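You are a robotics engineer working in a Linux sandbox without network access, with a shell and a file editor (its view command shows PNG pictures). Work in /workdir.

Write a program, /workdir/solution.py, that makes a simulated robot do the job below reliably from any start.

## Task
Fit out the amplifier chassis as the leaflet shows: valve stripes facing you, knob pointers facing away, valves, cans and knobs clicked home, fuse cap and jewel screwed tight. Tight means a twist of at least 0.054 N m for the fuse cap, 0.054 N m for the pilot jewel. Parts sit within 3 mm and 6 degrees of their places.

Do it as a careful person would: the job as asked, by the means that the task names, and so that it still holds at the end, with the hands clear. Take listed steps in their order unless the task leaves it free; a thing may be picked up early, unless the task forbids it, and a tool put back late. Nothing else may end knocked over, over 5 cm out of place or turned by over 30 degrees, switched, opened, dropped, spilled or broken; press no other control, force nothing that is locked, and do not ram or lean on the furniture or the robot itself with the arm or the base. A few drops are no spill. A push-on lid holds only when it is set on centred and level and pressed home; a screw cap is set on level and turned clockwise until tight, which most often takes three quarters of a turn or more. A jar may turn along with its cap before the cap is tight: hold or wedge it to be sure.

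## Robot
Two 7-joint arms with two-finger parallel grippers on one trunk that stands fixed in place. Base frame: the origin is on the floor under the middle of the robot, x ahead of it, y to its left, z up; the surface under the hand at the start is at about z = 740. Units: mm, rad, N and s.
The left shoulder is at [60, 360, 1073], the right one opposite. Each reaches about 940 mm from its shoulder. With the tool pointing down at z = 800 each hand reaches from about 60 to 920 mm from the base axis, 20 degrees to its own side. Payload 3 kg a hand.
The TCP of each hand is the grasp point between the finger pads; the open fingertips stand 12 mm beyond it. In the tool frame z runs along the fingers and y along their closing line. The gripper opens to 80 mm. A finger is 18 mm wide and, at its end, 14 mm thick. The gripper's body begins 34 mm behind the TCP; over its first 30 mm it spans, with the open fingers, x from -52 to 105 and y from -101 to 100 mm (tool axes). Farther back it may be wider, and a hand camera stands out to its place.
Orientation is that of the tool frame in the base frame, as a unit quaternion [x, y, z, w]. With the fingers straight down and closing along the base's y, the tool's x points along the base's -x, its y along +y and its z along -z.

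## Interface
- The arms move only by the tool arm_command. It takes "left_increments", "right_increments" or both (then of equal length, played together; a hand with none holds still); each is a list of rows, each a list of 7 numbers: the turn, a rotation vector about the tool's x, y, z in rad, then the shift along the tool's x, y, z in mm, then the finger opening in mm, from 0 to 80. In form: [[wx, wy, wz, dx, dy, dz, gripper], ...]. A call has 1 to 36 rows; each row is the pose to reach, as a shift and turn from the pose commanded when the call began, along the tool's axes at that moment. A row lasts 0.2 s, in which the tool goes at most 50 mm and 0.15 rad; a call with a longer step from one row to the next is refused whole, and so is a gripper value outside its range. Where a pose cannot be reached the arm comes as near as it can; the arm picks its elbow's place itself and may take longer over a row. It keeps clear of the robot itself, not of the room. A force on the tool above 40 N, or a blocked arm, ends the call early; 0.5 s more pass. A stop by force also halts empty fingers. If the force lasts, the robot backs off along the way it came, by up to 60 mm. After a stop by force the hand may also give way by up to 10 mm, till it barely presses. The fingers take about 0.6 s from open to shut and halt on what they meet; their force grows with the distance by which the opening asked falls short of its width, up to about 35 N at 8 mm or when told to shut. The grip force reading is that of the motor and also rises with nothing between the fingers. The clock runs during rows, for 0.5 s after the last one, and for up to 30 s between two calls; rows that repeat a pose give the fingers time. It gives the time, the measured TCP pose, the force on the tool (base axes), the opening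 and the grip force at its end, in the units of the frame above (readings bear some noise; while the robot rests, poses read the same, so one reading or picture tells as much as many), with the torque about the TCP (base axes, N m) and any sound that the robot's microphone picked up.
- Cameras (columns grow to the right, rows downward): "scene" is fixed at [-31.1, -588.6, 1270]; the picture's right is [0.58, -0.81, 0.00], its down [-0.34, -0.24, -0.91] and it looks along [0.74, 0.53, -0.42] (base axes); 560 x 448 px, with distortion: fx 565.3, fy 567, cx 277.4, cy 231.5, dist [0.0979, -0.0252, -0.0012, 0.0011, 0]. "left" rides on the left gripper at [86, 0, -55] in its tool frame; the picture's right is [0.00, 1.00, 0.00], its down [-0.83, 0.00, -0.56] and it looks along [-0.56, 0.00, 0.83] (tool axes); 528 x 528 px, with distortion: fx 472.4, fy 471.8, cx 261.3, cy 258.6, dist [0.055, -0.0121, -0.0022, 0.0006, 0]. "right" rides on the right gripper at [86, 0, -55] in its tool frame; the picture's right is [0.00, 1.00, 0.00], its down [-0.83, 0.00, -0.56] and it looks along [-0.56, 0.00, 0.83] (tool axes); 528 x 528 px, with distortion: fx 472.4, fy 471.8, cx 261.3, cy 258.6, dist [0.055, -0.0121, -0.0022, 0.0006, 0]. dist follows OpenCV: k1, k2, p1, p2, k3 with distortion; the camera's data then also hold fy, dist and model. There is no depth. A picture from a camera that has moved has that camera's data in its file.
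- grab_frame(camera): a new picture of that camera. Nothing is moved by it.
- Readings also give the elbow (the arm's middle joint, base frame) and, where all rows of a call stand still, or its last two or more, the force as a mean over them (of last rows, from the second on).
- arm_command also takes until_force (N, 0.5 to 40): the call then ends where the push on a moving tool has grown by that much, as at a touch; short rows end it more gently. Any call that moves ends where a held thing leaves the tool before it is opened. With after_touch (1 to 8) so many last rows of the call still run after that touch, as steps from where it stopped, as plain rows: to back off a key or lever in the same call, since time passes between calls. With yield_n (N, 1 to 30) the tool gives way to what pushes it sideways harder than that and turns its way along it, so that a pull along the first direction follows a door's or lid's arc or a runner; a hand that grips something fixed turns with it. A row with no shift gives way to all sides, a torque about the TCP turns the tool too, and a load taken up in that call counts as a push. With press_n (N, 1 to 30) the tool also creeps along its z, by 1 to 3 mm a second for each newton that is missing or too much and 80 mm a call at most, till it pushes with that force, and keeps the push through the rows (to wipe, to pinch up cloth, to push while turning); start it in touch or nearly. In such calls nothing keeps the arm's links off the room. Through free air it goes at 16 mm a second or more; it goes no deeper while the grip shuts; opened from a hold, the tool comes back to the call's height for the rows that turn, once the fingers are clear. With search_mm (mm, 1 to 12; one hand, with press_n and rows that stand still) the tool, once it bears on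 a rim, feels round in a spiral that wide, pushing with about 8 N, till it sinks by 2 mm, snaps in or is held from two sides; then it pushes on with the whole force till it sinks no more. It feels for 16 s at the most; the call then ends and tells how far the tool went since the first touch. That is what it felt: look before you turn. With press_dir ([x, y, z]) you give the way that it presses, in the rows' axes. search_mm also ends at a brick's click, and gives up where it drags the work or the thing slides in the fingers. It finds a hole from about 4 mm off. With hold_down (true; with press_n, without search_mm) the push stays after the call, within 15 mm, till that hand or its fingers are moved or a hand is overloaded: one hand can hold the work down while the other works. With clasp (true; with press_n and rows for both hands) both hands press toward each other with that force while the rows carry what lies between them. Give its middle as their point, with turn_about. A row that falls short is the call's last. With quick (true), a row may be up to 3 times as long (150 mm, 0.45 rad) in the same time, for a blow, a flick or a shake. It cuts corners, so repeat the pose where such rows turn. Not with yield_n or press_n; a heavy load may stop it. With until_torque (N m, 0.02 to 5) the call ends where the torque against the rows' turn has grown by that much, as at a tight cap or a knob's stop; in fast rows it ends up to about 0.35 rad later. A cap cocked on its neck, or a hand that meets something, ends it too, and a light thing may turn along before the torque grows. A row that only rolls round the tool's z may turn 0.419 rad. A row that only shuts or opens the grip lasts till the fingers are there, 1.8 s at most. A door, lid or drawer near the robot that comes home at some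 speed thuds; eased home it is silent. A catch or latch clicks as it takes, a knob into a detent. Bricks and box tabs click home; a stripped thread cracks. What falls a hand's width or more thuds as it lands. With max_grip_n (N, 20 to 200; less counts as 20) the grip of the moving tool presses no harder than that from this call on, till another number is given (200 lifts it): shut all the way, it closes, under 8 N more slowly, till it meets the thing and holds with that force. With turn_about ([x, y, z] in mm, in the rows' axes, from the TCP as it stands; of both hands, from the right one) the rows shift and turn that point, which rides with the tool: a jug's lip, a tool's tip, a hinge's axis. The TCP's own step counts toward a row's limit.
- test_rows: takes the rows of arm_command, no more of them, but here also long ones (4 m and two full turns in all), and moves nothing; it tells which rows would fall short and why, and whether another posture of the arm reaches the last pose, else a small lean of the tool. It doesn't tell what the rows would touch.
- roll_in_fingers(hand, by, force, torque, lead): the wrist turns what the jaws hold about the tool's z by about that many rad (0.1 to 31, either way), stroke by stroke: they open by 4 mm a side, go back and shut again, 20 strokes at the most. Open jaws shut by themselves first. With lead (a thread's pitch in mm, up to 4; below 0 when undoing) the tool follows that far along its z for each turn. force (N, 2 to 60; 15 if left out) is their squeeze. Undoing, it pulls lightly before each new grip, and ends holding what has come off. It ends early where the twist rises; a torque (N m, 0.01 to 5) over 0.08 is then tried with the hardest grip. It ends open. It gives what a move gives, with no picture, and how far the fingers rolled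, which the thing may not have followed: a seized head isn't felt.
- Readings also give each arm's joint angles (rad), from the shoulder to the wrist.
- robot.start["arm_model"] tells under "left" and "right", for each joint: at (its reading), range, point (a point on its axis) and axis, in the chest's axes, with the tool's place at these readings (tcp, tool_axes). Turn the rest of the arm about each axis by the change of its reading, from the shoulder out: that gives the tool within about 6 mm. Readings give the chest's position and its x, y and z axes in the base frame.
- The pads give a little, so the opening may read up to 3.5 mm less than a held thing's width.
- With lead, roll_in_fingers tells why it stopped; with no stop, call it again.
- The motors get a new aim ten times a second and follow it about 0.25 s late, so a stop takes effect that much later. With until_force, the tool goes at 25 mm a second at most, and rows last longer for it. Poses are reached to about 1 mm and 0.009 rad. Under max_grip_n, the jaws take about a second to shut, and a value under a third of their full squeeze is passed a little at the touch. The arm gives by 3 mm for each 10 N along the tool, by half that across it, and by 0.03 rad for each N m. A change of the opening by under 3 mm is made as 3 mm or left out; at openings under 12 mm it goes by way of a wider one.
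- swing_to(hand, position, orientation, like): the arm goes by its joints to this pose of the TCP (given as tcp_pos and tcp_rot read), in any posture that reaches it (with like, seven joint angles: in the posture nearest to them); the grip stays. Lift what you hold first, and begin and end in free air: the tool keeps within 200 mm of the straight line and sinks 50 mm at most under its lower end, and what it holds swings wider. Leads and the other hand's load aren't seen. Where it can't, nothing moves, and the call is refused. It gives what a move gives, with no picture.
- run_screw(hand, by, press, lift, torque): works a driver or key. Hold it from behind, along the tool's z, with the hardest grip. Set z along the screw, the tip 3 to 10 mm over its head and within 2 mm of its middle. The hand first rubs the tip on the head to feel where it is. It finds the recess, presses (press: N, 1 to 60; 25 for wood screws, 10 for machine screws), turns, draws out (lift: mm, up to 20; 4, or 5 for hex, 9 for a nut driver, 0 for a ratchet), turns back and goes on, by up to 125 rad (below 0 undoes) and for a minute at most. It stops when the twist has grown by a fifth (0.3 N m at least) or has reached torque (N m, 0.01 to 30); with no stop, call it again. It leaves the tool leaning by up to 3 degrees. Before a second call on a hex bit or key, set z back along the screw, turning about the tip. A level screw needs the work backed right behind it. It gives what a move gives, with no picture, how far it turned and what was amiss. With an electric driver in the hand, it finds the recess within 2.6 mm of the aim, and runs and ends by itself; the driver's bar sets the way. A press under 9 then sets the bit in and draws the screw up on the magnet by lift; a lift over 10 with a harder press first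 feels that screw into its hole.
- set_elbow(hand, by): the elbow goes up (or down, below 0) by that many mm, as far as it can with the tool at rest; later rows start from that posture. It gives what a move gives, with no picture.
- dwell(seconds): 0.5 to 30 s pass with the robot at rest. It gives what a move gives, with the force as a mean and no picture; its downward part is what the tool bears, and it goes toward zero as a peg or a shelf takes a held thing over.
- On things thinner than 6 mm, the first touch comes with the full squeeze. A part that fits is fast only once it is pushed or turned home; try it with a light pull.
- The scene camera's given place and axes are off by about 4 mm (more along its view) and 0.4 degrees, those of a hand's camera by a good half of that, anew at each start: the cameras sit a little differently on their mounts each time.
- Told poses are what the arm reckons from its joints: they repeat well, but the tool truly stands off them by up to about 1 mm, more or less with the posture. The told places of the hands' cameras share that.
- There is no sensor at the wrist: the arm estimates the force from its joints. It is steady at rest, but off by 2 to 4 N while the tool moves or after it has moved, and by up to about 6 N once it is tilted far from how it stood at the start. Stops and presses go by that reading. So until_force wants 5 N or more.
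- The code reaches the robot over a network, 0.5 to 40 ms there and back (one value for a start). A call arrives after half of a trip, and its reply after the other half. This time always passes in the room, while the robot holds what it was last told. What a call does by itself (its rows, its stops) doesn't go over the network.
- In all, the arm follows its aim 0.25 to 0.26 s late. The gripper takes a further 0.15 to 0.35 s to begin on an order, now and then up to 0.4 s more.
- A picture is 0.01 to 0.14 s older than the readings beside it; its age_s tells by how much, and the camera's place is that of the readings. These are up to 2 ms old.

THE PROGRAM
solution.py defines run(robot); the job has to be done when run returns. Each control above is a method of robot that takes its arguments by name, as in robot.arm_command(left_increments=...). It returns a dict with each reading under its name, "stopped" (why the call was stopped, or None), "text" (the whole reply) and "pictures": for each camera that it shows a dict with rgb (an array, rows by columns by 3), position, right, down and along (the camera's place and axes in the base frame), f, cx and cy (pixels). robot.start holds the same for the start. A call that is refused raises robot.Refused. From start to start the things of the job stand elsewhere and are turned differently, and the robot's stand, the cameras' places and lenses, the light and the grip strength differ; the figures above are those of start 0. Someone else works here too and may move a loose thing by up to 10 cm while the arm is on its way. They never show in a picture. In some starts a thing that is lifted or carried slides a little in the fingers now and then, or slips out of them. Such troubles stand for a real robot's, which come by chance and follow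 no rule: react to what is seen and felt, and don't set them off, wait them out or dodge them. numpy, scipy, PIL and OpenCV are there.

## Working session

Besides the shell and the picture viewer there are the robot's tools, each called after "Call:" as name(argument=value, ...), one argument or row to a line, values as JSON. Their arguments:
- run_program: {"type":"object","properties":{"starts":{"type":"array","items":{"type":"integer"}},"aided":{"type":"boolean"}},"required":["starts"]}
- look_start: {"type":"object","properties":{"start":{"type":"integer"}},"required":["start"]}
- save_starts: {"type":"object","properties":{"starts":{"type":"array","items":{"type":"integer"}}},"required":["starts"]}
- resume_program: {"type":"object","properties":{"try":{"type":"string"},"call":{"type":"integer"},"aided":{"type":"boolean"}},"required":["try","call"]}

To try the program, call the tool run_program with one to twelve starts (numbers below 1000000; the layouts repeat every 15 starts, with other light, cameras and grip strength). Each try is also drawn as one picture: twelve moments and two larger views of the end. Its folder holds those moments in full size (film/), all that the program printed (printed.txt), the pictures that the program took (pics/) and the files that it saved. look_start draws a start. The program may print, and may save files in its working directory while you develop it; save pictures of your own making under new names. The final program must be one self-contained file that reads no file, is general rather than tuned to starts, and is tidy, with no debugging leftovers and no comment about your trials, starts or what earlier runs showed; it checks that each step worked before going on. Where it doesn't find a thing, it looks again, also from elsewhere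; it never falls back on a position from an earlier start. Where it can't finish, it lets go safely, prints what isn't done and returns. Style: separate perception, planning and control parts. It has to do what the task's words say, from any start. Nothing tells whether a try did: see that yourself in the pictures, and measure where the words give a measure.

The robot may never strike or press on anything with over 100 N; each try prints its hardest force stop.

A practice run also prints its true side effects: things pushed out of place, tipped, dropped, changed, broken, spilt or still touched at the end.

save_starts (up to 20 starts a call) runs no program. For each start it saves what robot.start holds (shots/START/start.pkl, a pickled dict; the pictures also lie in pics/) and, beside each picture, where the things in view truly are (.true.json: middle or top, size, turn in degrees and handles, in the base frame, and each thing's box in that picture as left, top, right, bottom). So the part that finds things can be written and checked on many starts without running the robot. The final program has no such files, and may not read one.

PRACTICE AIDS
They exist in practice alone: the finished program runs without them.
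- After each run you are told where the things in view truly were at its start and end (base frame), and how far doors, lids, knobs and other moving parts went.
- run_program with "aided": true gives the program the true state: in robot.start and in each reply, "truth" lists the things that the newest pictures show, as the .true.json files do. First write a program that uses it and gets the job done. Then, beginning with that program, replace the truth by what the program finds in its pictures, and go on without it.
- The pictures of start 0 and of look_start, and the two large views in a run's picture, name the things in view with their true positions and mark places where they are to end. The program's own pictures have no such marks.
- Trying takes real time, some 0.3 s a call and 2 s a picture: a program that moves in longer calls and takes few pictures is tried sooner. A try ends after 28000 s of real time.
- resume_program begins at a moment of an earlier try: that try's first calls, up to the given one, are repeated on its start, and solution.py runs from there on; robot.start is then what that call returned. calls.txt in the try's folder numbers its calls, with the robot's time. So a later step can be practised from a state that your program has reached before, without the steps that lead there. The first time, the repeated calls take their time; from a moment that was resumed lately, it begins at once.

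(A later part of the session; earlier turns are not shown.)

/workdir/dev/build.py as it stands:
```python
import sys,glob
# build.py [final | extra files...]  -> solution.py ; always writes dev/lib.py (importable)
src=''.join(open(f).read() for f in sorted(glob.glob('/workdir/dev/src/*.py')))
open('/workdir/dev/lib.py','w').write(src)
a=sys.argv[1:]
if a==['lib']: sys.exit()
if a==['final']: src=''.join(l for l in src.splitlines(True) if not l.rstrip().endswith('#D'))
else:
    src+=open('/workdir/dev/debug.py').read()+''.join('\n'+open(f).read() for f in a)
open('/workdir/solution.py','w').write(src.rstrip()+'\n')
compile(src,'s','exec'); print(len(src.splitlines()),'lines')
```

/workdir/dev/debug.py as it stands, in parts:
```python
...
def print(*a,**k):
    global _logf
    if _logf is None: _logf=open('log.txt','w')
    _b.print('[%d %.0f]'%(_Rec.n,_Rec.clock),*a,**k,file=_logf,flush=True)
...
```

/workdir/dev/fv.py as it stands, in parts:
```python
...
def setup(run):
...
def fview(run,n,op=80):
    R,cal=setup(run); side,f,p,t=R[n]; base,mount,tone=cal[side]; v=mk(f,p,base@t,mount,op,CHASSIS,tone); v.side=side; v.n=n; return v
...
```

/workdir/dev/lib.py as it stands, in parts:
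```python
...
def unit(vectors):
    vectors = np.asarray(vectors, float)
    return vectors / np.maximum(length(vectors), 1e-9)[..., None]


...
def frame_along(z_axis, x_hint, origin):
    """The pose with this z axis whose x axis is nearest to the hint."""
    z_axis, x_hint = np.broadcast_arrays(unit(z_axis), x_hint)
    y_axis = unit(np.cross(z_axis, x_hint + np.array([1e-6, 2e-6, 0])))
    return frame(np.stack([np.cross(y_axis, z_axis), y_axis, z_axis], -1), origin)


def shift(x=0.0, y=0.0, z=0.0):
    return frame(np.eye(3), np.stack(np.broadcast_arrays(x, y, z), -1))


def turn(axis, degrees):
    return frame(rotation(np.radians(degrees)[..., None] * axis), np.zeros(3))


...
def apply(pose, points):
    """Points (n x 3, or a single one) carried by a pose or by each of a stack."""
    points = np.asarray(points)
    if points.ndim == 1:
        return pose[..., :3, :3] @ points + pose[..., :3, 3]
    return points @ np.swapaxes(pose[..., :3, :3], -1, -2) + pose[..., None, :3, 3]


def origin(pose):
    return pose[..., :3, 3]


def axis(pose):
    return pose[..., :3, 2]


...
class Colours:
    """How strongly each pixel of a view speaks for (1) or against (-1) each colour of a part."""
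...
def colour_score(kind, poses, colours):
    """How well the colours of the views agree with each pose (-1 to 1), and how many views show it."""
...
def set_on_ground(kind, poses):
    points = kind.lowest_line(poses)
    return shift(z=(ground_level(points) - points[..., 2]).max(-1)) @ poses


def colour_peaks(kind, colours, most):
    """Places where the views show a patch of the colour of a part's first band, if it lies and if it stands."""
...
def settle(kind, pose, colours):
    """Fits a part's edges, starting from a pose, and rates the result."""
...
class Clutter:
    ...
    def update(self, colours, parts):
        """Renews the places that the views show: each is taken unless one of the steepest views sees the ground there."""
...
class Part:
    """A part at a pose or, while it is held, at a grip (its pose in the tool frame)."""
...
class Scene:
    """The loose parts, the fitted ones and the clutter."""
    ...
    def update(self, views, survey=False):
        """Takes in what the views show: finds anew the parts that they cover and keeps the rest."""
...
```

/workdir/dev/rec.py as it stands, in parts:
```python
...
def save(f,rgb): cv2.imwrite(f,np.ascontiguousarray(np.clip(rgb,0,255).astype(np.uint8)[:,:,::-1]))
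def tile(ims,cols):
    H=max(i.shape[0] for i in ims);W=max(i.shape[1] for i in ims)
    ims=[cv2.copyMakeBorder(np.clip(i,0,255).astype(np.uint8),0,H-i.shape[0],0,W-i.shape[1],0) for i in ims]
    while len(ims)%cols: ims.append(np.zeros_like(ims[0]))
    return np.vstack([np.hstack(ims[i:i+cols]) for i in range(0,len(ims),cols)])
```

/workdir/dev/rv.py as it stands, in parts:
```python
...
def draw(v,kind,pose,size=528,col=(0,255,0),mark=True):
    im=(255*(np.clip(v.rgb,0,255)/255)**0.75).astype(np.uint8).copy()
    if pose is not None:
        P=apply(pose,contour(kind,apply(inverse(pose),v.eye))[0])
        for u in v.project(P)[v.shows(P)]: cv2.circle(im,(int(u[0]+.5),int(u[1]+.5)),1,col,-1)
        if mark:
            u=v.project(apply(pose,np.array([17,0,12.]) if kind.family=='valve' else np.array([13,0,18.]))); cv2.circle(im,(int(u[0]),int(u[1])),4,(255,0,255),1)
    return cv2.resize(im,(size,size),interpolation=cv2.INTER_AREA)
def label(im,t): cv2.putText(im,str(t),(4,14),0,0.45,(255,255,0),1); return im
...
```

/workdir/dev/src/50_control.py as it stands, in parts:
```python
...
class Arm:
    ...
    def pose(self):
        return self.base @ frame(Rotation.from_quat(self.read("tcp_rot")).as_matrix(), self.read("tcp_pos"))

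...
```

```bash
cd /workdir/dev; cat src/32_fit.py | sed -n 1,280p
```

```text
# =============================================================================
# Perception: fitting the shape of a part to pictures
# =============================================================================

def contour(kind, eye):
    """Edges of a part as seen from a point in its frame: points, tangents, weights and styles."""
    bearing, distance = np.degrees(np.arctan2(eye[1], eye[0])), np.hypot(eye[0], eye[1]) + 1e-6
    pieces = []
    for r0, s0, r1, s1, weight in kind.sides:
        count = max(int(np.hypot(r1 - r0, s1 - s0) / 2.2), 2)
        along = (np.arange(count) + 0.7) / (count + 0.4)
        radii, heights = r0 + along * (r1 - r0), s0 + along * (s1 - s0)
        cosine = (radii + (r0 - r1) / (s1 - s0) * (heights - eye[2])) / distance
        for side in (-1, 1):
            outward = circle(1, bearing + side * np.degrees(np.arccos(np.clip(cosine, -1, 1))))
            pieces.append((outward * radii[:, None] + Z * heights[:, None], unit(outward * (r1 - r0) + Z * (s1 - s0)),
                           weight * (abs(cosine) < 1), np.full(count, STEP)))
    for radius, height, weight, style in kind.rims:
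        angles = np.linspace(-180, 180, max(int(radius * 2.6), 16), endpoint=False)
        near = abs(angles) < 80 if style else np.ones(len(angles))
        pieces.append((circle(radius, bearing + angles) + Z * height, circle(1, bearing + angles + 90),
                       weight * near, np.full(len(angles), style)))
    points, tangents, weights, styles = (np.concatenate(column) for column in zip(*pieces))
    weights = weights * length(np.cross(tangents, unit(points - eye)))
    keep = weights > 0.1
    for solid in kind.opaque:
        keep &= ~solid.blocks(eye, points)
    return points[keep], tangents[keep], weights[keep], styles[keep]


class EdgeMatch:
    """For each edge point of a part, the contrast in one view along a line across it."""

    def __init__(self, kind, pose, view, span, grain, others):
        points, tangents, weights, styles = contour(kind, apply(inverse(pose), view.eye))
        shown = view.shows(apply(pose, points), others)
        self.view, self.points, self.expected = view, points[shown], weights[shown]
        self.scale = view.focal[0] / length(apply(pose, kind.middle) - view.eye)
        world = apply(pose, self.points)
        self.pixels = view.project(world)
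        along = unit(view.project(world + tangents[shown] @ pose[:3, :3].T * 0.3) - self.pixels)
        self.normals = along[:, ::-1] * [1, -1]
        width, reach = float(np.clip(grain * self.scale, 0.7, 3.0)), max(span * self.scale, 1.6)
        self.offsets = np.linspace(-reach, reach, 2 * int(np.clip(2 * reach / width, 6, 24)) + 1)
        self.contrast = self.measure(along, styles[shown], width)
        self.strength = self.contrast / (self.contrast + 0.12)
        self.found, self.weights = self.nearest_edges()

    def measure(self, along, styles, width):
        image = self.view.smooth(width * 0.8)
        centres = self.pixels[:, None] + self.offsets[:, None] * self.normals[:, None]

        def colours(across):
            spots = centres + across * self.normals[:, None]
            return (lookup(image, spots + along[:, None] * 0.6 * self.scale)
                    + lookup(image, spots - along[:, None] * 0.6 * self.scale)) / 2

        before, after = colours(-width), colours(width)
        level = (before + after).mean(-1) / 2 + 25
        hues = [np.diff(np.log(side + 12), axis=-1) * [1.7, 1.0] for side in (before, after)]
        contrast = np.hypot((after - before).mean(-1) / level, length(hues[1] - hues[0]))
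        if styles.any():
            flank = max(1.6, 1.1 * self.scale)
            middle, sign = colours(0).mean(-1), styles[:, None]
            rise = [sign * (middle - colours(side * flank).mean(-1)) for side in (-1, 1)]
            line = np.maximum(0.7 * np.minimum(*rise) + 0.3 * np.maximum(*rise), 0) * 1.6 / level
            contrast = np.where(sign != 0, line, contrast)
        return contrast

    def nearest_edges(self):
        """For each point the offset (pixels) of the likeliest edge, and how much it counts."""
        contrast, offsets = self.contrast, self.offsets
        peak = (contrast[:, 1:-1] >= contrast[:, :-2]) & (contrast[:, 1:-1] > contrast[:, 2:])
        merit = peak * self.strength[:, 1:-1] * np.exp(-1.2 * (offsets[1:-1] / offsets[-1]) ** 2)
        rows, best = np.arange(len(merit)), merit.argmax(1) + 1
        a, b, c = (contrast[rows, best + i] for i in (-1, 0, 1))
        fine = np.clip((a - c) / (2 * np.minimum(a - 2 * b + c, -1e-9)), -1, 1)
        weights = self.expected * self.strength[rows, best] * (merit.max(1, initial=0) > 0)
        return offsets[best] + fine * (offsets[1] - offsets[0]), weights

    def moved(self, poses):
        """How far (pixels) the edge points lie along their lines, for a pose or a stack."""
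        return np.sum((self.view.project(apply(poses, self.points)) - self.pixels) * self.normals, -1)

    def misfit(self, poses):
        """Distances (mm) of the edge points from their edges."""
        return (self.moved(poses) - self.found) / self.scale

    def votes(self, shifts):
        """How much edge the points meet when they move along their lines by rows of pixels."""
        ridges = self.strength - 0.6 * ndimage.uniform_filter1d(self.strength, 9, axis=1)
        columns = np.clip(np.round((shifts - self.offsets[0]) / (self.offsets[1] - self.offsets[0])), 0, len(self.offsets) - 1)
        return ridges[np.arange(len(ridges)), columns.astype(int)] @ self.expected


def match_edges(kind, pose, views, span, grain, others):
    matches = [EdgeMatch(kind, pose, view, span, grain, others) for view in views]
    return [match for match in matches if len(match.points) > 5]


def search_edges(kind, pose, views, about, ranges, others=()):
    """The pose, among those on a grid of shifts and turns in a frame, that meets the most edges."""
    steps = np.stack(grid(*ranges), -1)
    used = np.flatnonzero(np.ptp(steps, axis=0) > 0)
    probes = about @ nudge(np.eye(6)[used] * 0.1) @ inverse(about) @ pose
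    matches = match_edges(kind, pose, views, 1.4 * abs(steps[:, :3]).max(), 0.9, others)
    if not matches:
        return pose
    votes = sum(match.votes(steps[:, used] @ match.moved(probes) / 0.1) for match in matches)
    votes = votes * (1 - 0.04 * np.sum((steps[:, used] / abs(steps[:, used]).max(0)) ** 2, 1))
    return about @ nudge(steps[votes.argmax()]) @ inverse(about) @ pose


def near_to(pose, kind, spread, tilt):
    """A prior: the part's middle lies within spread (mm, for x, y, z) and its axis within tilt of a pose."""
    def misfit(poses):
        moved = (apply(poses, kind.middle) - apply(pose, kind.middle)) / spread
        return np.concatenate([moved, (axis(poses) - axis(pose)) / np.radians(tilt)], -1)
    return misfit


def fit_edges(kind, pose, views, prior, spans=(2.5, 1.4, 0.8), others=()):
    """The pose that lays a part's edges on those of the views, and how well they agree (0 to 1)."""
    centre = shift(*kind.middle)
    probes = centre @ nudge(np.r_[np.zeros((1, 6)), np.eye(6)[:5] * 0.05]) @ inverse(centre)
    for span in spans:
        matches = match_edges(kind, pose, views, span, span / 5, others)
        if not matches:
            return pose, 0.0
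        tolerance = np.concatenate([np.full(len(m.points), max(span / 3.5, 0.5 / m.scale)) for m in matches])
        weights = np.concatenate([m.weights for m in matches])
        for _ in range(4):
            errors = np.concatenate([m.misfit(pose @ probes) for m in matches], 1) / tolerance
            trust = weights / (1 + errors[0] ** 2) ** 2
            errors = np.c_[errors * np.sqrt(trust / 3), prior(pose @ probes)]
            slopes = (errors[1:] - errors[0]).T / 0.05
            step = np.linalg.solve(slopes.T @ slopes + 1e-3 * np.eye(5), -slopes.T @ errors[0])
            pose = pose @ centre @ nudge([*step, 0]) @ inverse(centre)
    agreement = sum(m.weights @ np.exp(-(m.misfit(pose) / max(0.6, 0.9 / m.scale)) ** 2) for m in matches)
    return pose, agreement / sum(m.expected.sum() for m in matches)


def held_at(grip):
    """The point of a part's axis that lies between the pads, in the part's frame."""
    return apply(inverse(grip), Z * PAD_MIDDLE) * Z


def by_its_ends(grip):
    """Whether the jaws close along the part rather than across it."""
    return abs(axis(grip)[1]) > 0.45


def squared(grip):
    """The nearest grip in which the part lies square to the pads and midway between them."""
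    station = held_at(grip)
    return frame_along(axis(grip) * [1, 0, 1], grip[:3, 0], apply(grip, station) * [1, 0, 1]) @ shift(*-station)


def between_pads(kind, tool, grip):
    """A prior: the part lies near a grip and between the pads, square to them unless the grip is clearly skewed."""
    loose, station, skewed = near_to(tool @ grip, kind, 4.0, 8.0), held_at(grip), abs(axis(grip)[1]) > 0.04
    skew, aside, askew = (axis(grip)[1], 1.5, 3.8) if skewed else (0.0, 0.3, 0.8)

    def misfit(poses):
        local = inverse(tool) @ poses
        return np.c_[loose(poses), apply(local, station)[:, 1] / aside, (axis(local)[:, 1] - skew) / np.radians(askew)]
    return misfit


def fit_near_grip(kind, tool, grip, views):
    """The grip in which views show a held part, within some mm of a guess, and the agreement.

    A single view tells the distance of a short piece poorly: that is kept as guessed, unless the part has clearly moved."""
    shifts, swings = np.linspace(-6, 6, 13), np.linspace(-9, 9, 11)
    pose = search_edges(kind, tool @ grip, views, tool @ shift(z=PAD_MIDDLE), (shifts, [0], shifts, [0], swings, [0]))
    held = between_pads(kind, tool, inverse(tool) @ pose)
    pose, agreement = fit_edges(kind, pose, views, held, (2.0, 1.2, 0.7))
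    view, *further = views
    edges = contour(kind, apply(inverse(pose), view.eye))[0]
    edges = edges[view.shows(apply(pose, edges))]
    if further or len(edges) < 6:
        return inverse(tool) @ pose, agreement * bool(further)
    sight, station = unit(apply(pose, edges.mean(0)) - view.eye), held_at(grip)
    moved = apply(pose, station) - apply(tool @ grip, station)
    seen_within, expected_within = 0.5 if np.ptp(edges[:, 2]) > 50 else 2.0, 0.8 + length(np.cross(moved, sight))
    pose = shift(*-sight * (moved @ sight) / (1 + (expected_within / seen_within) ** 2)) @ pose
    depth = apply(pose, station) @ sight

    def prior(poses):
        return np.c_[held(poses), (apply(poses, station) @ sight - depth) / 0.1]

    return inverse(tool) @ fit_edges(kind, pose, views, prior, (1.0, 0.6))[0], agreement


def swivelled(grip, swings, skews):
    """A grip turned about the pads' middle: in their plane by the swings, and out of it by the skews."""
    about = shift(z=PAD_MIDDLE)
    return about @ turn(Y, swings) @ turn(unit(np.cross(Y, axis(grip))), skews) @ inverse(about) @ grip


# For the base of each valve: which tone tells it from the glass, from what value on, and how gradually.
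BASE_TINTS = {"dark": (0, -0.55, -0.2), "red": (1, 0.55, 0.15), "orange": (2, 0.35, 0.12)}


def base_colour(kind, tool, grips, views):
    """For each grip of a valve: how much of the pictures its base covers with the colour of a base, less what its crown does."""
    channel, limit, spread = BASE_TINTS[kind.paint[0][3]]
    shares, angles = grid(np.linspace(0.1, 0.9, 5), AZIMUTHS[::15])
    outward, shares = circle(1, angles), shares[:, None]
    patches = [(BASE_RADIUS * outward + Z * (BASE_BOTTOM + shares * (BASE_TOP - BASE_BOTTOM)), outward, 1.0),
               ((6 + 9 * shares) * outward + Z * BASE_BOTTOM, -Z, 0.4),
               (13 * outward + Z * (kind.length - 16 + 11 * shares), outward, -1.0)]
    poses, total = tool @ grips, np.zeros(len(grips))
    for view, (spots, normals, weight) in itertools.product(views, patches):
        sights = apply(inverse(poses), view.eye)[:, None] - spots
        areas = np.maximum(np.sum(unit(sights) * normals, -1), 0) * (length(view.eye - origin(tool)) / length(sights)) ** 2
        tones = lookup(view.tones, view.project(apply(poses, spots))) - view.mat_tone
        alike = np.clip((tones[..., channel] - limit) / spread, -1 if weight > 0 else 0, 1)
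        total += weight * np.sum(areas * view.shows(apply(poses, spots)) * alike, 1) / 38
    return total


def support(kind, tool, grip, agreement, views):
    """How much more the views show of a valve in this grip than they would by chance."""
    edges = sum(match.expected.sum() for match in match_edges(kind, tool @ grip, views, 0.7, 0.14, ()))
    return (agreement - 0.27) * edges + 25 * base_colour(kind, tool, grip[None], views)[0]


def fit_swung_valve(kind, tool, grip, agreement, views):
    """Of all the ways in which a valve can hang between the pads, one that is clearly likelier than this grip, or else this."""
    def likeliest(guesses):
        return guesses[np.argsort(-base_colour(kind, tool, guesses, views))[:24]]

    swing, station = grid(np.arange(0, 360, 15), np.arange(7, kind.length - 4, 11))
    guesses = swivelled(squared(grip), swing, 0 * swing) @ shift(z=held_at(grip)[2] - station)
    guesses = likeliest(guesses[clearance(guesses, kind.points, HAND_BODY[:4], 10) > -6])
    askew = np.concatenate([swivelled(guess, np.zeros(4), np.array([-14, -7, 7, 14])) for guess in guesses])
    fits = [fit_near_grip(kind, tool, guess, views) for guess in [*guesses, *likeliest(askew)]]
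    fits = [(grip, agreement)] + [fit for fit in fits if fit[1] > 0.35]
    supports = np.array([support(kind, tool, *fit, views) for fit in fits])
    print('swung gain %.0f' % (supports.max() - supports[0]), GRIP(fits[supports.argmax()][0]), '%.2f' % fits[supports.argmax()][1])  #D
    return fits[supports.argmax() if supports.max() > supports[0] + 25 else 0]


def fit_in_hand(kind, tool, grip, views):
    """The grip in which views show a held part, and the agreement.

    If the expected grip agrees poorly, those into which the part may have slid are tried: more of them with two views.
    With one view, a long part that agrees only fairly is also tried a little nearer, farther and askew."""
    found, agreement = fit_near_grip(kind, tool, grip, views)
    poor, widest, skews = (0.45, 45, (-14, -7, 0, 7, 14)) if len(views) > 1 else (0.26, 30, [0])
    if agreement < poor:
        swing, slide, skew = grid(np.arange(-widest, widest + 1, 15), (-14, 0, 14), skews)
        guesses = swivelled(squared(grip), swing, skew) @ shift(z=slide)
        slid, better = max((fit_near_grip(kind, tool, guess, views) for guess in guesses), key=lambda fit: fit[1])
        if better > agreement + 0.1 / len(views) ** 1.5:
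            found, agreement = slid, better
    if agreement < 0.5 and len(views) > 1 and kind.family == "valve":
        found, agreement = fit_swung_valve(kind, tool, found, agreement, views)
    if agreement < 0.55 and len(views) == 1 and kind.length > 60:
        depth, swing, skew = grid((-3.5, 0, 3.5), (-3, 0, 3), (-2.4, 0, 2.4))
        sight = unit(apply(found, kind.middle) - apply(inverse(tool), views[0].eye))
        guesses = shift(*np.outer(sight, depth)) @ swivelled(found, swing, skew)
        pose, better = max((fit_edges(kind, tool @ guess, views, between_pads(kind, tool, guess), (2.0, 1.2, 0.7))
                            for guess in guesses), key=lambda fit: fit[1])
        if better > agreement + 0.05:
            found, agreement = inverse(tool) @ pose, better
    return found, agreement


def track(kind, pose, view, others=()):
    """The pose of a part in a new view, a few mm at most from the expected one, and the agreement."""
    shifts = np.linspace(-3, 3, 13)
    about = frame(view.pose[:3, :3], apply(pose, kind.middle))
    pose = search_edges(kind, pose, [view], about, (shifts, shifts, [0], [0], [0], [0]), others)
    return fit_edges(kind, pose, [view], near_to(pose, kind, 1.0, 1.5), (1.6, 1.0, 0.6), others)
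```

```bash
cd /workdir/dev; OMP_NUM_THREADS=1 python3 - <<'EOF'
from fv import *
np.set_printoptions(precision=0,suppress=True,linewidth=200)
R,cal=setup('021_start154')
for n in list(R)[22:70]:
    side,f,p,T=R[n]; C=cal[side][0]@T@cal[side][1]; e=origin(C); print(n,side,e, e+axis(C)*(-53-e[2])/axis(C)[2])
EOF
```

```text
60 left [120. 321. 318.] [120. 322. -53.]
63 left [172. 272. 138.] [114. 327. -53.]
65 left [ 43. 391. 118.] [131. 310. -53.]
69 left [ 79. 282.  93.] [111. 316. -53.]
77 left [ 69. 271. 113.] [105. 311. -53.]
82 left [-90.  13. 192.] [-189. -200.  -53.]
83 right [-106. -156.  186.] [-122.  223.  -53.]
86 left [-90.  13. 192.] [-189. -200.  -53.]
87 right [-100. -158.  188.] [-124.  219.  -53.]
97 right [ -89. -135.  143.] [-111.  169.  -53.]
100 right [-23.  70. 172.] [127.  95. -53.]
112 right [-24.  71. 188.] [138.  96. -53.]
115 right [-295.  198.  106.] [-211.  272.  -53.]
118 right [-139.  336.  106.] [-221.  262.  -53.]
123 right [-155.  195.   59.] [-206.  252.  -53.]
131 right [-115.  195.   78.] [-175.  263.  -53.]
137 right [-111. -147.   73.] [-112.  582.  -53.]
138 left [-44. 102. 163.] [-337. -486.  -53.]
150 left [-45.  64. 128.] [-282. -407.  -53.]
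154 left [-12. -10. 171.] [123.  63. -53.]
165 left [-12. -11. 189.] [133.  71. -53.]
167 left [ 80. 332. 119.] [179. 260. -53.]
171 left [269. 251. 119.] [150. 274. -53.]
174 left [238. 365.  73.] [188. 295. -53.]
182 left [239. 368.  91.] [180. 285. -53.]
189 left [-152.   31.   52.] [-193.  205.  -53.]
190 right [ -60. -134.  270.] [-210.  371.  -53.]
193 left [-152.   31.   52.] [-193.  205.  -53.]
194 right [ -32. -130.  253.] [-375.  444.  -53.]
205 right [-48. -88. 259.] [-415.  562.  -53.]
210 right [-111. -159.  127.] [-113.   69.  -53.]
211 left [-45.  80. 213.] [-231. -191.  -53.]
220 left [-45.  38. 186.] [-228. -237.  -53.]
222 left [ -3.  23. 172.] [119. -66. -53.]
233 left [ -2.  23. 189.] [127. -73. -53.]
235 left [-88. 604. 109.] [-104.  493.  -53.]
237 left [-118.  396.  108.] [-102.  508.  -53.]
240 left [-183.  492.   59.] [-104.  502.  -53.]
243 left [-91. 604. 107.] [-105.  492.  -53.]
245 left [-115.  395.  107.] [-101.  506.  -53.]
247 left [-158.  563.  266.] [-100.  497.  -53.]
249 left [-156.  436.  265.] [-103.  502.  -53.]
252 right [-245.  -92.  305.] [-151.  -92.  -53.]
254 right [-206. -309.  305.] [-108. -309.  -53.]
257 right [ -96. -340.  305.] [  -1. -341.  -53.]
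259 right [  14. -310.  306.] [ 110. -309.  -53.]
262 left [-245.  110.  307.] [-148.  109.  -53.]
264 left [-206.  348.  306.] [-111.  349.  -53.]
```

```bash
cd /workdir/dev; cat > t_far.py <<'EOF'
from fv import *
import time
np.set_printoptions(precision=1,suppress=True,linewidth=200)
run='021_start154'; V=[fview(run,n) for n in (247,249)]
sc=Scene(); sc.fitted={s:Part(s.kind,s.pose) for s in SEATS[:3]}
old=Part(POWER,set_on_ground(POWER,shift(-104,500,0)@turn(Z,0)@turn(Y,90)@shift(z=-53)))
sc.loose=[]
t=time.time(); f=sc.update(V); print(time.time()-t,[(p.kind.name,p.middle,axis(p.pose)) for p in f])
print([(s.kind.name,round(s.score,2),apply(s.pose,s.kind.middle)) for s in sorted(ALL,key=lambda s:-s.score)[:6]])
print([(fp.top,fp.bounds[:,:2].tolist()) for fp in sc.clutter.footprints])
from rv import draw,label
ims=[label(draw(v,POWER,f[0].pose if f else None,500),v.n) for v in V]
ims.append(cv2.resize(cv2.cvtColor(np.uint8(sc.clutter.taken[::-1,::-1][:,:300]*255),cv2.COLOR_GRAY2RGB),(500,500)))
save('/workdir/tmp/m.png',tile(ims,3))
EOF
rm -f ../tmp/m.png; OMP_NUM_THREADS=1 python3 t_far.py
```

```text
3.735945701599121 []
[('pointer knob', np.float64(0.58), array([-107.4,  661. ,  -53.8])), ('fuse cap', np.float64(0.56), array([ 77.2, 625.5, -54.8])), ('fuse cap', np.float64(0.48), array([ 77.2, 622.4, -54.8])), ('power valve', np.float64(0.46), array([ 62.1, 490.5, -48.5])), ('pointer knob', np.float64(0.45), array([-106.4,  660.5,  -53.7])), ('power valve', np.float64(0.45), array([ 67.3, 493.5, -48.6]))]
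[(-56.0, [[-204.0, -741.0], [336.0, 739.0]]), (-50.0, [[-204.0, -741.0], [336.0, 739.0]]), (-46.0, [[-204.0, -741.0], [336.0, 739.0]]), (-10.0, [[-204.0, -741.0], [336.0, 739.0]])]
```

View /workdir/tmp/m.png

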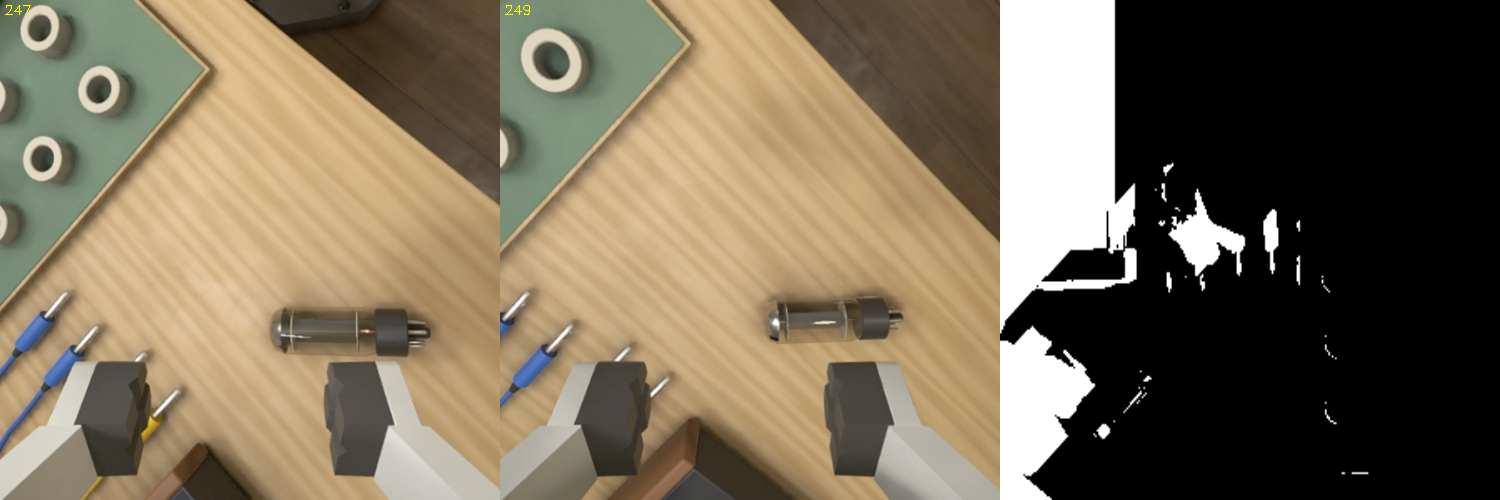

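```bash
cd /workdir/dev; cat >> t_far.py <<'EOF'
for s in sorted([s for s in ALL if s.kind is POWER],key=lambda s:-s.score)[:10]: print(round(s.score,2),round(s.colour,2),round(s.edges,2),apply(s.pose,s.kind.middle),axis(s.pose))
C=[Colours(v) for v in V]
print(colour_peaks(POWER,C,120)[:14,0])
ims=[]
for c in C:
    for name in ('dark','grey'): ims.append(cv2.resize(cv2.cvtColor(np.uint8(c.evidence[name]*127+127),cv2.COLOR_GRAY2RGB),(380,380)))
save('/workdir/tmp/m.png',tile(ims,4))
EOF
rm -f ../tmp/m.png; OMP_NUM_THREADS=1 python3 t_far.py
```

```text
3.5727555751800537 []
[('pointer knob', np.float64(0.58), array([-107.4,  661. ,  -53.8])), ('fuse cap', np.float64(0.56), array([ 77.2, 625.5, -54.8])), ('fuse cap', np.float64(0.48), array([ 77.2, 622.4, -54.8])), ('power valve', np.float64(0.46), array([ 62.1, 490.5, -48.5])), ('pointer knob', np.float64(0.45), array([-106.4,  660.5,  -53.7])), ('power valve', np.float64(0.45), array([ 67.3, 493.5, -48.6]))]
[(-56.0, [[-204.0, -741.0], [336.0, 739.0]]), (-50.0, [[-204.0, -741.0], [336.0, 739.0]]), (-46.0, [[-204.0, -741.0], [336.0, 739.0]]), (-10.0, [[-204.0, -741.0], [336.0, 739.0]])]
0.46 0.56 0.18 [ 62.1 490.5 -48.5] [ 0.7 -0.7 -0. ]
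0.45 0.61 0.14 [ 67.3 493.5 -48.6] [ 0.9 -0.4 -0. ]
0.45 0.64 0.12 [ 69.  486.3 -48.5] [ 0.8 -0.6 -0. ]
0.4 0.5 0.15 [ 56.7 517.1 -48.6] [ 0.7  0.7 -0. ]
0.3 0.6 0.0 [ 90.1 625.  -48.6] [1.  0.1 0. ]
0.3 0.59 0.0 [ 70.1 643.2 -48.6] [-0.1  1.   0. ]
0.27 0.24 0.15 [ 70.8 514.4 -48.6] [-0.6 -0.8  0. ]
0.22 0.1 0.17 [ 62.6 489.5 -48.5] [-0.7  0.7  0. ]
0.18 0.12 0.12 [ 69.  489.3 -48.6] [-0.9  0.5  0. ]
0.17 0.08 0.13 [ 58.9 490.8 -48.6] [-0.7  0.7  0. ]
[[ 57.8 498.2 -49.2]
 [-79.5 625.1 -49.2]
 [-73.2 633.4 -49.2]
 [ 50.5 506.4 -49.2]
 [ 66.1 502.4 -49.2]
 [-64.9 641.7 -49.2]
 [-80.5 643.6 -49.2]
 [ 58.9 510.5 -49.2]
 [-45.1 689.4 -49.2]
 [-87.8 620.9 -49.2]
 [ 74.4 506.6 -49.2]
 [-72.1 647.8 -49.2]
 [-51.3 681.  -49.2]
 [-56.6 645.9 -49.2]]
```

View /workdir/tmp/m.png

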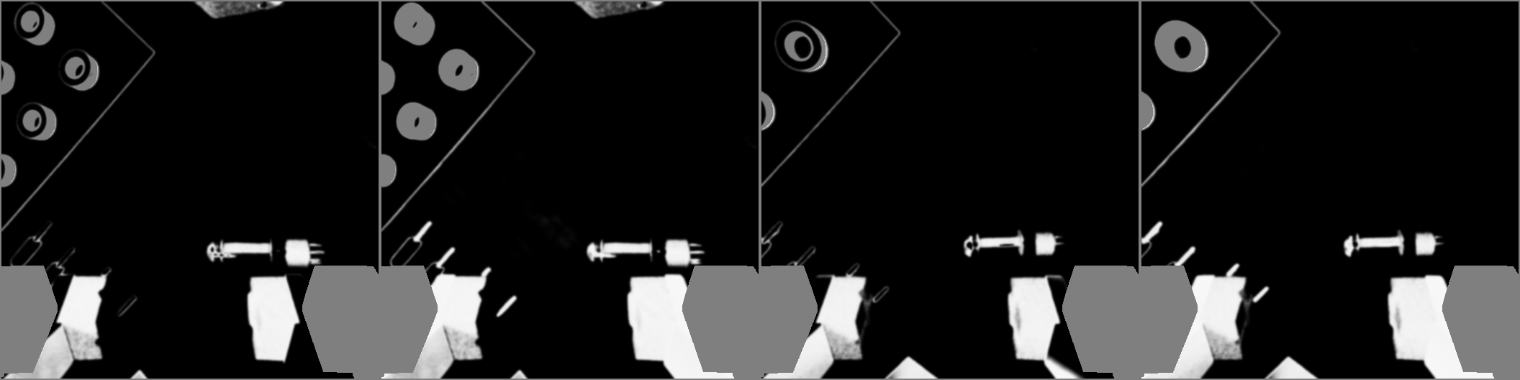

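```bash
cd /workdir/dev; sed -i 's/fview(run,n) for n in (247,249)/fview(run,n,46) for n in (247,249)/' t_far.py; rm -f ../tmp/m.png; OMP_NUM_THREADS=1 python3 t_far.py
```

```text
1.459381103515625 []
[('fuse cap', np.float64(0.56), array([ 77.2, 625.5, -54.8])), ('fuse cap', np.float64(0.48), array([ 77.2, 622.4, -54.8])), ('fuse cap', np.float64(0.44), array([-127.8,  612.2,  -52.5])), ('fuse cap', np.float64(0.44), array([-127.6,  611.5,  -52.5])), ('fuse cap', np.float64(0.4), array([-132.8,  606.3,  -52.5])), ('fuse cap', np.float64(0.38), array([-128.4,  611.6,  -52.5]))]
[(-56.0, [[-204.0, -741.0], [336.0, 739.0]]), (-50.0, [[-204.0, -741.0], [336.0, 739.0]]), (-46.0, [[-204.0, -741.0], [336.0, 739.0]]), (-10.0, [[-204.0, -741.0], [336.0, 739.0]])]
0.3 0.6 0.0 [ 90.1 625.  -48.6] [1.  0.1 0. ]
0.3 0.6 0.0 [ 95.2 615.2 -48.2] [ 1.  -0.1  0. ]
0.3 0.59 0.0 [ 70.1 643.2 -48.6] [-0.1  1.   0. ]
0.28 0.56 0.0 [ 68.  643.9 -48.4] [-0.3  0.9  0. ]
0.28 0.56 0.0 [ 78.2 638.  -47.7] [ 0.3  1.  -0. ]
0.27 0.55 0.0 [ 97.4 612.8 -48.1] [ 0.9 -0.4  0. ]
0.09 0.19 0.0 [ 68.  643.9 -48.4] [ 0.3 -0.9 -0. ]
0.09 0.18 0.0 [ 97.4 612.8 -48.1] [-0.9  0.4 -0. ]
0.05 0.0 0.0 [114. 255.   1.] [0. 0. 1.]
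0.05 0.0 0.0 [ 42. 255.   1.] [0. 0. 1.]
[[  73.4  620.7  -49.2]
 [-129.4  610.5  -49.2]
 [  71.3  631.1  -49.2]
 [  83.8  618.7  -49.2]
 [  73.4  610.3  -49.2]
 [-121.   614.7  -49.2]
 [  63.   622.8  -49.2]
 [  71.3  641.5  -49.2]
 [  94.2  618.7  -49.2]
 [-112.7  620.9  -49.2]
 [  71.3  651.9  -49.2]]
```

View /workdir/tmp/m.png

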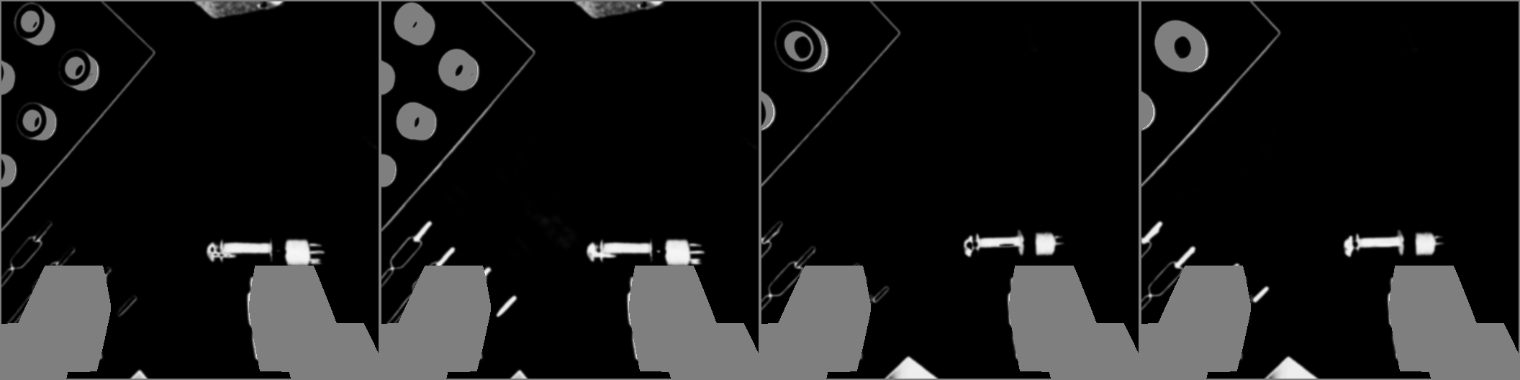

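```bash
cd /workdir/dev; cat src/30_view.py | sed -n 1,100p; grep -n "power" /workdir/runs/021_start154/*.txt | head; ls /workdir/runs/021_start154
```

```text
# =============================================================================
# Perception: pictures and the chassis
# =============================================================================

def lookup(image, pixels):
    """Bilinear samples of an image at pixels (any shape by 2)."""
    flat = np.nan_to_num(pixels.reshape(-1, 2)).astype(np.float32)
    padded = np.pad(flat, ((0, -len(flat) % 512 + 512), (0, 0))).reshape(-1, 512, 2)
    values = cv2.remap(image, padded, None, cv2.INTER_LINEAR, borderMode=cv2.BORDER_REPLICATE)
    return values.reshape((-1,) + image.shape[2:])[:len(flat)].reshape(pixels.shape[:-1] + image.shape[2:])


def blur(image, sigma):
    return cv2.GaussianBlur(image, (0, 0), sigma)


class View:
    """A picture, the pose of the hand that took it, and the solids that may hide things in it."""

    def __init__(self, picture, tool, mount, hands=(), fixed=(), mat_tone=None):
        self.rgb = picture["rgb"].astype(np.float32)
        self.grey = np.log(self.rgb.mean(2) + 8)
        self.focal = np.array([picture["f"], picture["fy"]], float)
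        self.centre = np.array([picture["cx"], picture["cy"]], float)
        self.lens = np.array(picture["dist"], float)
        self.tool, self.mount, self.hands, self.fixed = tool, mount, list(hands), list(fixed)
        self.smoothed, self.mat_tone = {}, mat_tone

    def smooth(self, sigma):
        sigma = round(sigma * 2) / 2
        if sigma not in self.smoothed:
            self.smoothed[sigma] = blur(self.rgb, sigma)
        return self.smoothed[sigma]

    @property
    def pose(self):
        return self.tool @ self.mount

    @property
    def eye(self):
        return origin(self.pose)

    def project(self, points, pose=None):
        pose = self.pose if pose is None else pose
        local = (points - origin(pose)) @ pose[:3, :3]
        x, y = np.clip(np.moveaxis(local[..., :2] / np.maximum(local[..., 2:], 1e-3), -1, 0), -1, 1)
        k1, k2, p1, p2, k3 = self.lens
        r2 = x * x + y * y
        radial = 1 + r2 * (k1 + r2 * (k2 + r2 * k3))
        bent = [x * radial + 2 * p1 * x * y + p2 * (r2 + 2 * x * x), y * radial + p1 * (r2 + 2 * y * y) + 2 * p2 * x * y]
        return np.stack(bent, -1) * self.focal + self.centre

    def shows(self, points, others=()):
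        """Which points lie inside the picture and behind none of the solids."""
        pixels = self.project(points)
        shown = np.all((pixels > 3) & (pixels < np.array(self.grey.shape[::-1]) - 4), -1)
        for solid in [*self.hands, *self.fixed, *others]:
            shown &= ~solid.blocks(self.eye, points)
        return shown

    def covered_by(self, solids, grow=0):
        """A mask of the pixels on which the solids lie."""
        mask = np.zeros(self.grey.shape, np.uint8)
        for solid in solids:
            points = solid.surface(max(solid.half.max() / 10, 4))
            points = points[(points - self.eye) @ axis(self.pose) > 15]
            if len(points) > 2:
                cv2.fillConvexPoly(mask, cv2.convexHull(np.round(self.project(points)).astype(np.int32)), 1)
        return cv2.dilate(mask, np.ones((2 * grow + 1,) * 2)) > 0

    @cached_property
    def tones(self):
        """For each pixel: log brightness, red against green, and green against blue."""
        red, green, blue = np.moveaxis(np.log(self.smooth(1.0) + 4), 2, 0)
        return np.stack([(red + green + blue) / 3, red - green, green - blue], 2)

    def plan_view(self, image, pose, half, step):
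        """The image as it lies on a square of a pose's xy plane: rows along x, columns along y."""
        ticks = np.arange(-half, half + step / 2, step)
        points = apply(pose, np.stack(grid(ticks, ticks, [0]), -1)).reshape(len(ticks), len(ticks), 3)
        return lookup(image, self.project(points)), ticks, points


def circle(radius, degrees):
    angles = np.radians(degrees)
    return radius * np.stack([np.cos(angles), np.sin(angles), 0 * angles], -1)


@dataclass
class Landmark:
    """A ring of dots on the chassis: the pin holes of a socket or the dial round a shaft."""
    centre: np.ndarray
    dots: np.ndarray
    dot_radius: float
    sign: int

    def response(self, patch, step):
        """How well the ring fits round each pixel of a plan view of the grey image."""
/workdir/runs/021_start154/printed.txt:1:power valve at (62, -84): the power valve has been moved
/workdir/runs/021_start154/printed.txt:2:power valve at (62, -84): the power valve is not where it was
/workdir/runs/021_start154/printed.txt:3:Not done: power valve at (62, -84), rectifier valve at (-10, -56), preamp valve at (-10, 140), preamp valve at (-10, 60), screening can at (-10, 140), screening can at (-10, 60), mains fuse at (-10, -150), pilot jewel at (-72, -150), fuse cap at (-10, -150), pointer knob at (-72, 155), pointer knob at (-72, 97), pointer knob at (-72, 39), pointer knob at (-72, -19)
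calls.txt
film
film.png
pics
printed.txt
solution.py
```

```bash
cd /workdir/dev; cat > t_far2.py <<'EOF'
from fv import *
np.set_printoptions(precision=2,suppress=True,linewidth=200)
run='021_start154'; V=[fview(run,n,44) for n in (247,249)]
def hit(v,px,z=-49):
    d=v.pose[:3,:3]@np.r_[(np.array(px)*1.056-v.centre)/v.focal,1]; return v.eye+d*(z-v.eye[2])/d[2]
print(hit(V[0],(392,333)),hit(V[0],(275,331)),hit(V[1],(375,318)),hit(V[1],(272,323)))
C=[Colours(v) for v in V]
b,t=hit(V[0],(392,333)),hit(V[0],(275,331)); P=frame_along(unit(t-b),Z,b)@shift(z=-24)
print(colour_score(POWER,P[None],C)); s=settle(POWER,P,C); print(s.score,s.colour,s.edges,apply(s.pose,POWER.middle))
print(colour_peaks(POWER,C,120)[:,0])
EOF
OMP_NUM_THREADS=1 python3 t_far2.py
```

```text
[-130.29  610.42  -49.  ] [-72.08 555.8  -49.  ] [-132.04  611.45  -49.  ] [-73.72 558.   -49.  ]
(array([0.34]), array([1.83]))
0.5466163489292609 0.3338740628750659 0.379679317491728 [-108.33  588.65  -48.65]
[[  73.42  620.74  -49.18]
 [-129.36  610.52  -49.18]
 [  71.34  631.14  -49.18]
 [  83.81  618.66  -49.18]
 [  73.42  610.35  -49.18]
 [-121.04  614.68  -49.18]
 [  63.02  622.82  -49.18]
 [  71.34  641.53  -49.18]
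 [  94.21  620.74  -49.18]
 [  71.34  651.93  -49.18]]
```

```bash
cd /workdir/dev; cat rundet.sh; cat names.py | head -30; nproc; ls *.py | tr '\n' ' '
```

```text
python3 build.py lib; export OMP_NUM_THREADS=1; python3 t_det.py 0 1 2 3 4 5 > ../tmp/a.txt & python3 t_det.py 6 7 8 9 10 11 > ../tmp/b.txt; wait; cat ../tmp/a.txt ../tmp/b.txt
import symtable,builtins,sys,ast,re
src=open(sys.argv[1] if len(sys.argv)>1 else '/workdir/solution.py').read(); top=symtable.symtable(src,'s','exec')
known={s.get_name() for s in top.get_symbols() if s.is_assigned() or s.is_imported() or s.is_namespace()}|set(dir(builtins))
def walk(t):
    for s in t.get_symbols():
        if s.is_global() and s.is_referenced() and s.get_name() not in known: print('undefined',s.get_name(),'in',t.get_name())
        if t.get_type()=='function' and s.is_local() and s.is_assigned() and not s.is_referenced() and not s.is_free() and s.get_name()!='_' and not any(s.get_name() in c.get_identifiers() for c in t.get_children()): print('unused local',s.get_name(),'in',t.get_name())
    for c in t.get_children(): walk(c)
walk(top)
for n in ast.walk(ast.parse(src)):
    names=[n.name] if isinstance(n,(ast.FunctionDef,ast.ClassDef)) else []
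    if isinstance(n,ast.Assign): names=[x.id for t in n.targets for x in ast.walk(t) if isinstance(x,ast.Name) and x.id.isupper()]
    for m in names:
        if len(re.findall(r'\b'+m+r'\b',src))<2 and not m.startswith('_') and m!='run': print('unused',m)
2
base0.py build.py calls.py debug.py ds.py e1.py e2.py ed.py exp1.py exp2.py exp3.py exp4.py exp5.py exp6.py fcalls.py fv.py hb.py hook_noway.py layouts.py lib.py mkset.py mock.py mont.py names.py rec.py rv.py state.py t_119.py t_119b.py t_139.py t_139b.py t_139c.py t_aim.py t_bore.py t_cal.py t_cal2.py t_cal3.py t_cal4.py t_cal5.py t_cap.py t_cap2.py t_capseat.py t_click.py t_click2.py t_click3.py t_clut.py t_clut2.py t_col.py t_dbg.py t_det.py t_dome.py t_dome2.py t_end.py t_ev.py t_far.py t_far2.py t_fd.py t_fing.py t_fs.py t_fuse0.py t_fuse1.py t_fuse2.py t_geo.py t_gs.py t_gs2.py t_gs3.py t_gs4.py t_hand.py t_hand2.py t_hand3.py t_hard.py t_hb.py t_hb2.py t_hb3.py t_hb4.py t_head.py t_ik.py t_inhand.py t_inhand_cmp.py t_inhand_variants.py t_jw.py t_k.py t_k2.py t_k3.py t_kg.py t_kn.py t_kn2.py t_label.py t_land.py t_lead.py t_lean.py t_lean2.py t_lift.py t_meet.py t_meet2.py t_meet3.py t_mem.py t_mk.py t_model.py t_model2.py t_mos.py t_near.py t_noway.py t_plan.py t_press.py t_ref.py t_roll.py t_roll2.py t_roll3.py t_room.py t_screw.py t_sd.py t_seat.py t_sect.py t_show.py t_slip.py t_strip.py t_strip2.py t_strip3.py t_stuck.py t_tmp.py t_touch.py t_tp.py t_tq.py t_trace.py t_trafo.py t_two.py t_under.py t_unwrap.py t_v.py t_why.py vis.py wire.py 
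```

```bash
cd /workdir/dev; cat t_det.py; time bash rundet.sh > ../tmp/det_before.txt 2>&1; tail -30 ../tmp/det_before.txt | cut -c1-220
```

```text
from ds import *
import sys,time
for st in map(int,sys.argv[1:]):
    C,V,T=dataset(st); V=[v for v in V if not v.close]; t0=time.time(); cols=colours_of(V); t1=time.time()
    ALL.clear(); S=ALL
    ch=find_parts(cols,COUNTS,[],True); L=pickle.load(open(f'../tmp/lab{st}.pkl','rb')); out=[]; used=set()
    for n,p,s,t,_ in L:
        k=KN[n]; m=[c for c in ch if c.kind is k and length(apply(c.pose,k.middle)-t['c'])<12]
        if not m:
            b=[c for c in S if c.kind is k and length(apply(c.pose,k.middle)-t['c'])<12]
            out.append('MISS %s %s t%d %s'%(n,t['c'].round(),t['tilt'],['%.2f/%.2f'%(c.colour,c.edges) for c in b][:2])); continue
        c=m[0]; used.add(id(c)); e=apply(c.pose,k.middle)-t['c']; a=angle_between(axis(c.pose),axis(p))
        if k in (CAN,KNOB,CAP,FUSE): a=min(a,180-a)
        if length(e)>3.5 or a>8 or (c.score<0.52 and k is not FUSE): out.append('%s %s t%d e%s a%.0f c%.2f e%.2f'%(n,t['c'].round(),t['tilt'],e.round(1),a,c.colour,c.edges))
    for c in ch:
        if id(c) not in used and not (c.kind is JEWEL and c.score>0.7): out.append('EXTRA %s %s c%.2f e%.2f'%(c.kind.name,apply(c.pose,c.kind.middle).round(),c.colour,c.edges))
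    more=sorted([s for s in S if all(length(apply(s.pose,s.kind.middle)-apply(c.pose,c.kind.middle))>30 for c in ch)],key=lambda s:-s.score)
    out.append('rivals '+' '.join('%s%s%.2f/%.2f'%(c.kind.name[:7],apply(c.pose,c.kind.middle)[:2].astype(int),c.colour,c.edges) for c in [c for c in more if c not in ch][:2]))
    print(st,'%.1f %.1f'%(t1-t0,time.time()-t1),'\n   '.join(out),flush=True)
    pickle.dump([(c.kind.name,c.pose,c.colour,c.edges) for c in ch],open(f'../tmp/det{st}.pkl','wb'))
   pointer knob [ -41. -283.  -44.] t0 e[2.2 1.5 2.4] a88 c0.70 e0.24
   pointer knob [ 175. -353.  -44.] t0 e[-0.  -1.3  2.1] a88 c0.60 e0.36
   pointer knob [-189. -317.  -56.] t0 e[-0.6 -3.3  2.2] a89 c0.53 e0.38
   rivals mains f[ 74 546]0.36/0.37 rectifi[-163  178]0.31/0.24
6 1.2 15.9 power valve [115. 254.   2.] t0 e[ 0.2 -0.3 -1.5] a1 c0.23 e0.34
   screening can [ -59. -409.  -40.] t97 e[ 0.4 -2.9 -4.8] a5 c0.62 e0.30
   pointer knob [-121. -297.  -44.] t0 e[ 1.8 -3.3  1.9] a88 c0.58 e0.31
   pointer knob [-133. -349.  -44.] t0 e[ 3.8 -0.9  1.8] a87 c0.65 e0.31
   pointer knob [-185.  -27.  -51.] t42 e[ 4.  -2.7 -3.3] a45 c0.52 e0.32
   pilot jewel [  89. -420.  -55.] t90 e[ 1.5  0.6 -0.5] a141 c0.69 e0.40
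   rivals pilot j[-24  71]0.27/0.29 power v[-24 452]0.39/0.21
7 1.0 13.0 pointer knob [  19. -333.  -43.] t0 e[-1.1 -0.4  1.6] a88 c0.65 e0.26
   pointer knob [ 132. -394.  -50.] t39 e[-2.8  2.9 -3.5] a89 c0.37 e0.33
   pointer knob [-149. -231.  -43.] t0 e[2.1 2.4 1.7] a88 c0.62 e0.33
   pointer knob [  74. -301.  -43.] t0 e[ 1.2 -0.9  1.6] a90 c0.61 e0.34
   rivals power v[ 68 282]0.39/0.29 power v[ 67 283]0.39/0.28
8 0.9 11.5 screening can [   0. -387.  -34.] t90 e[-0.2 -1.2  4.2] a4 c0.70 e0.36
   rivals power v[-36 325]0.37/0.22 power v[-22 328]0.34/0.21
9 0.8 9.9 pointer knob [-184. -317.  -51.] t40 e[-0.8 -3.2 -3. ] a89 c0.46 e0.45
   pointer knob [ -21. -366.  -44.] t0 e[-2.   2.   1.8] a90 c0.61 e0.32
   pointer knob [  61. -394.  -56.] t0 e[-2.8 -3.3  1.9] a83 c0.62 e0.31
   rivals power v[-103  192]0.41/0.25 power v[-140  170]0.34/0.24
10 1.0 11.1 pointer knob [-162.   -4.  -43.] t0 e[ 2.7 -2.   1.2] a88 c0.63 e0.28
   pointer knob [-138.   48.  -43.] t0 e[ 0.1 -2.2  1.2] a89 c0.72 e0.23
   pointer knob [-147. -135.  -43.] t0 e[2.5 0.8 1.3] a89 c0.57 e0.33
   rivals rectifi[-175  484]0.45/0.31 rectifi[-176  481]0.47/0.21
11 0.7 9.8 power valve [-171.    3.  -38.] t89 e[0.3 0.3 0.5] a12 c0.60 e0.41
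   pointer knob [-167.  -62.  -45.] t0 e[ 2. -2.  3.] a89 c0.64 e0.46
   pointer knob [-149. -219.  -45.] t0 e[0.7 0.5 3. ] a88 c0.74 e0.23
   rivals power v[148 226]0.40/0.36 power v[151 227]0.39/0.27
real	1m18.062s
user	2m28.944s
sys	0m1.776s
```

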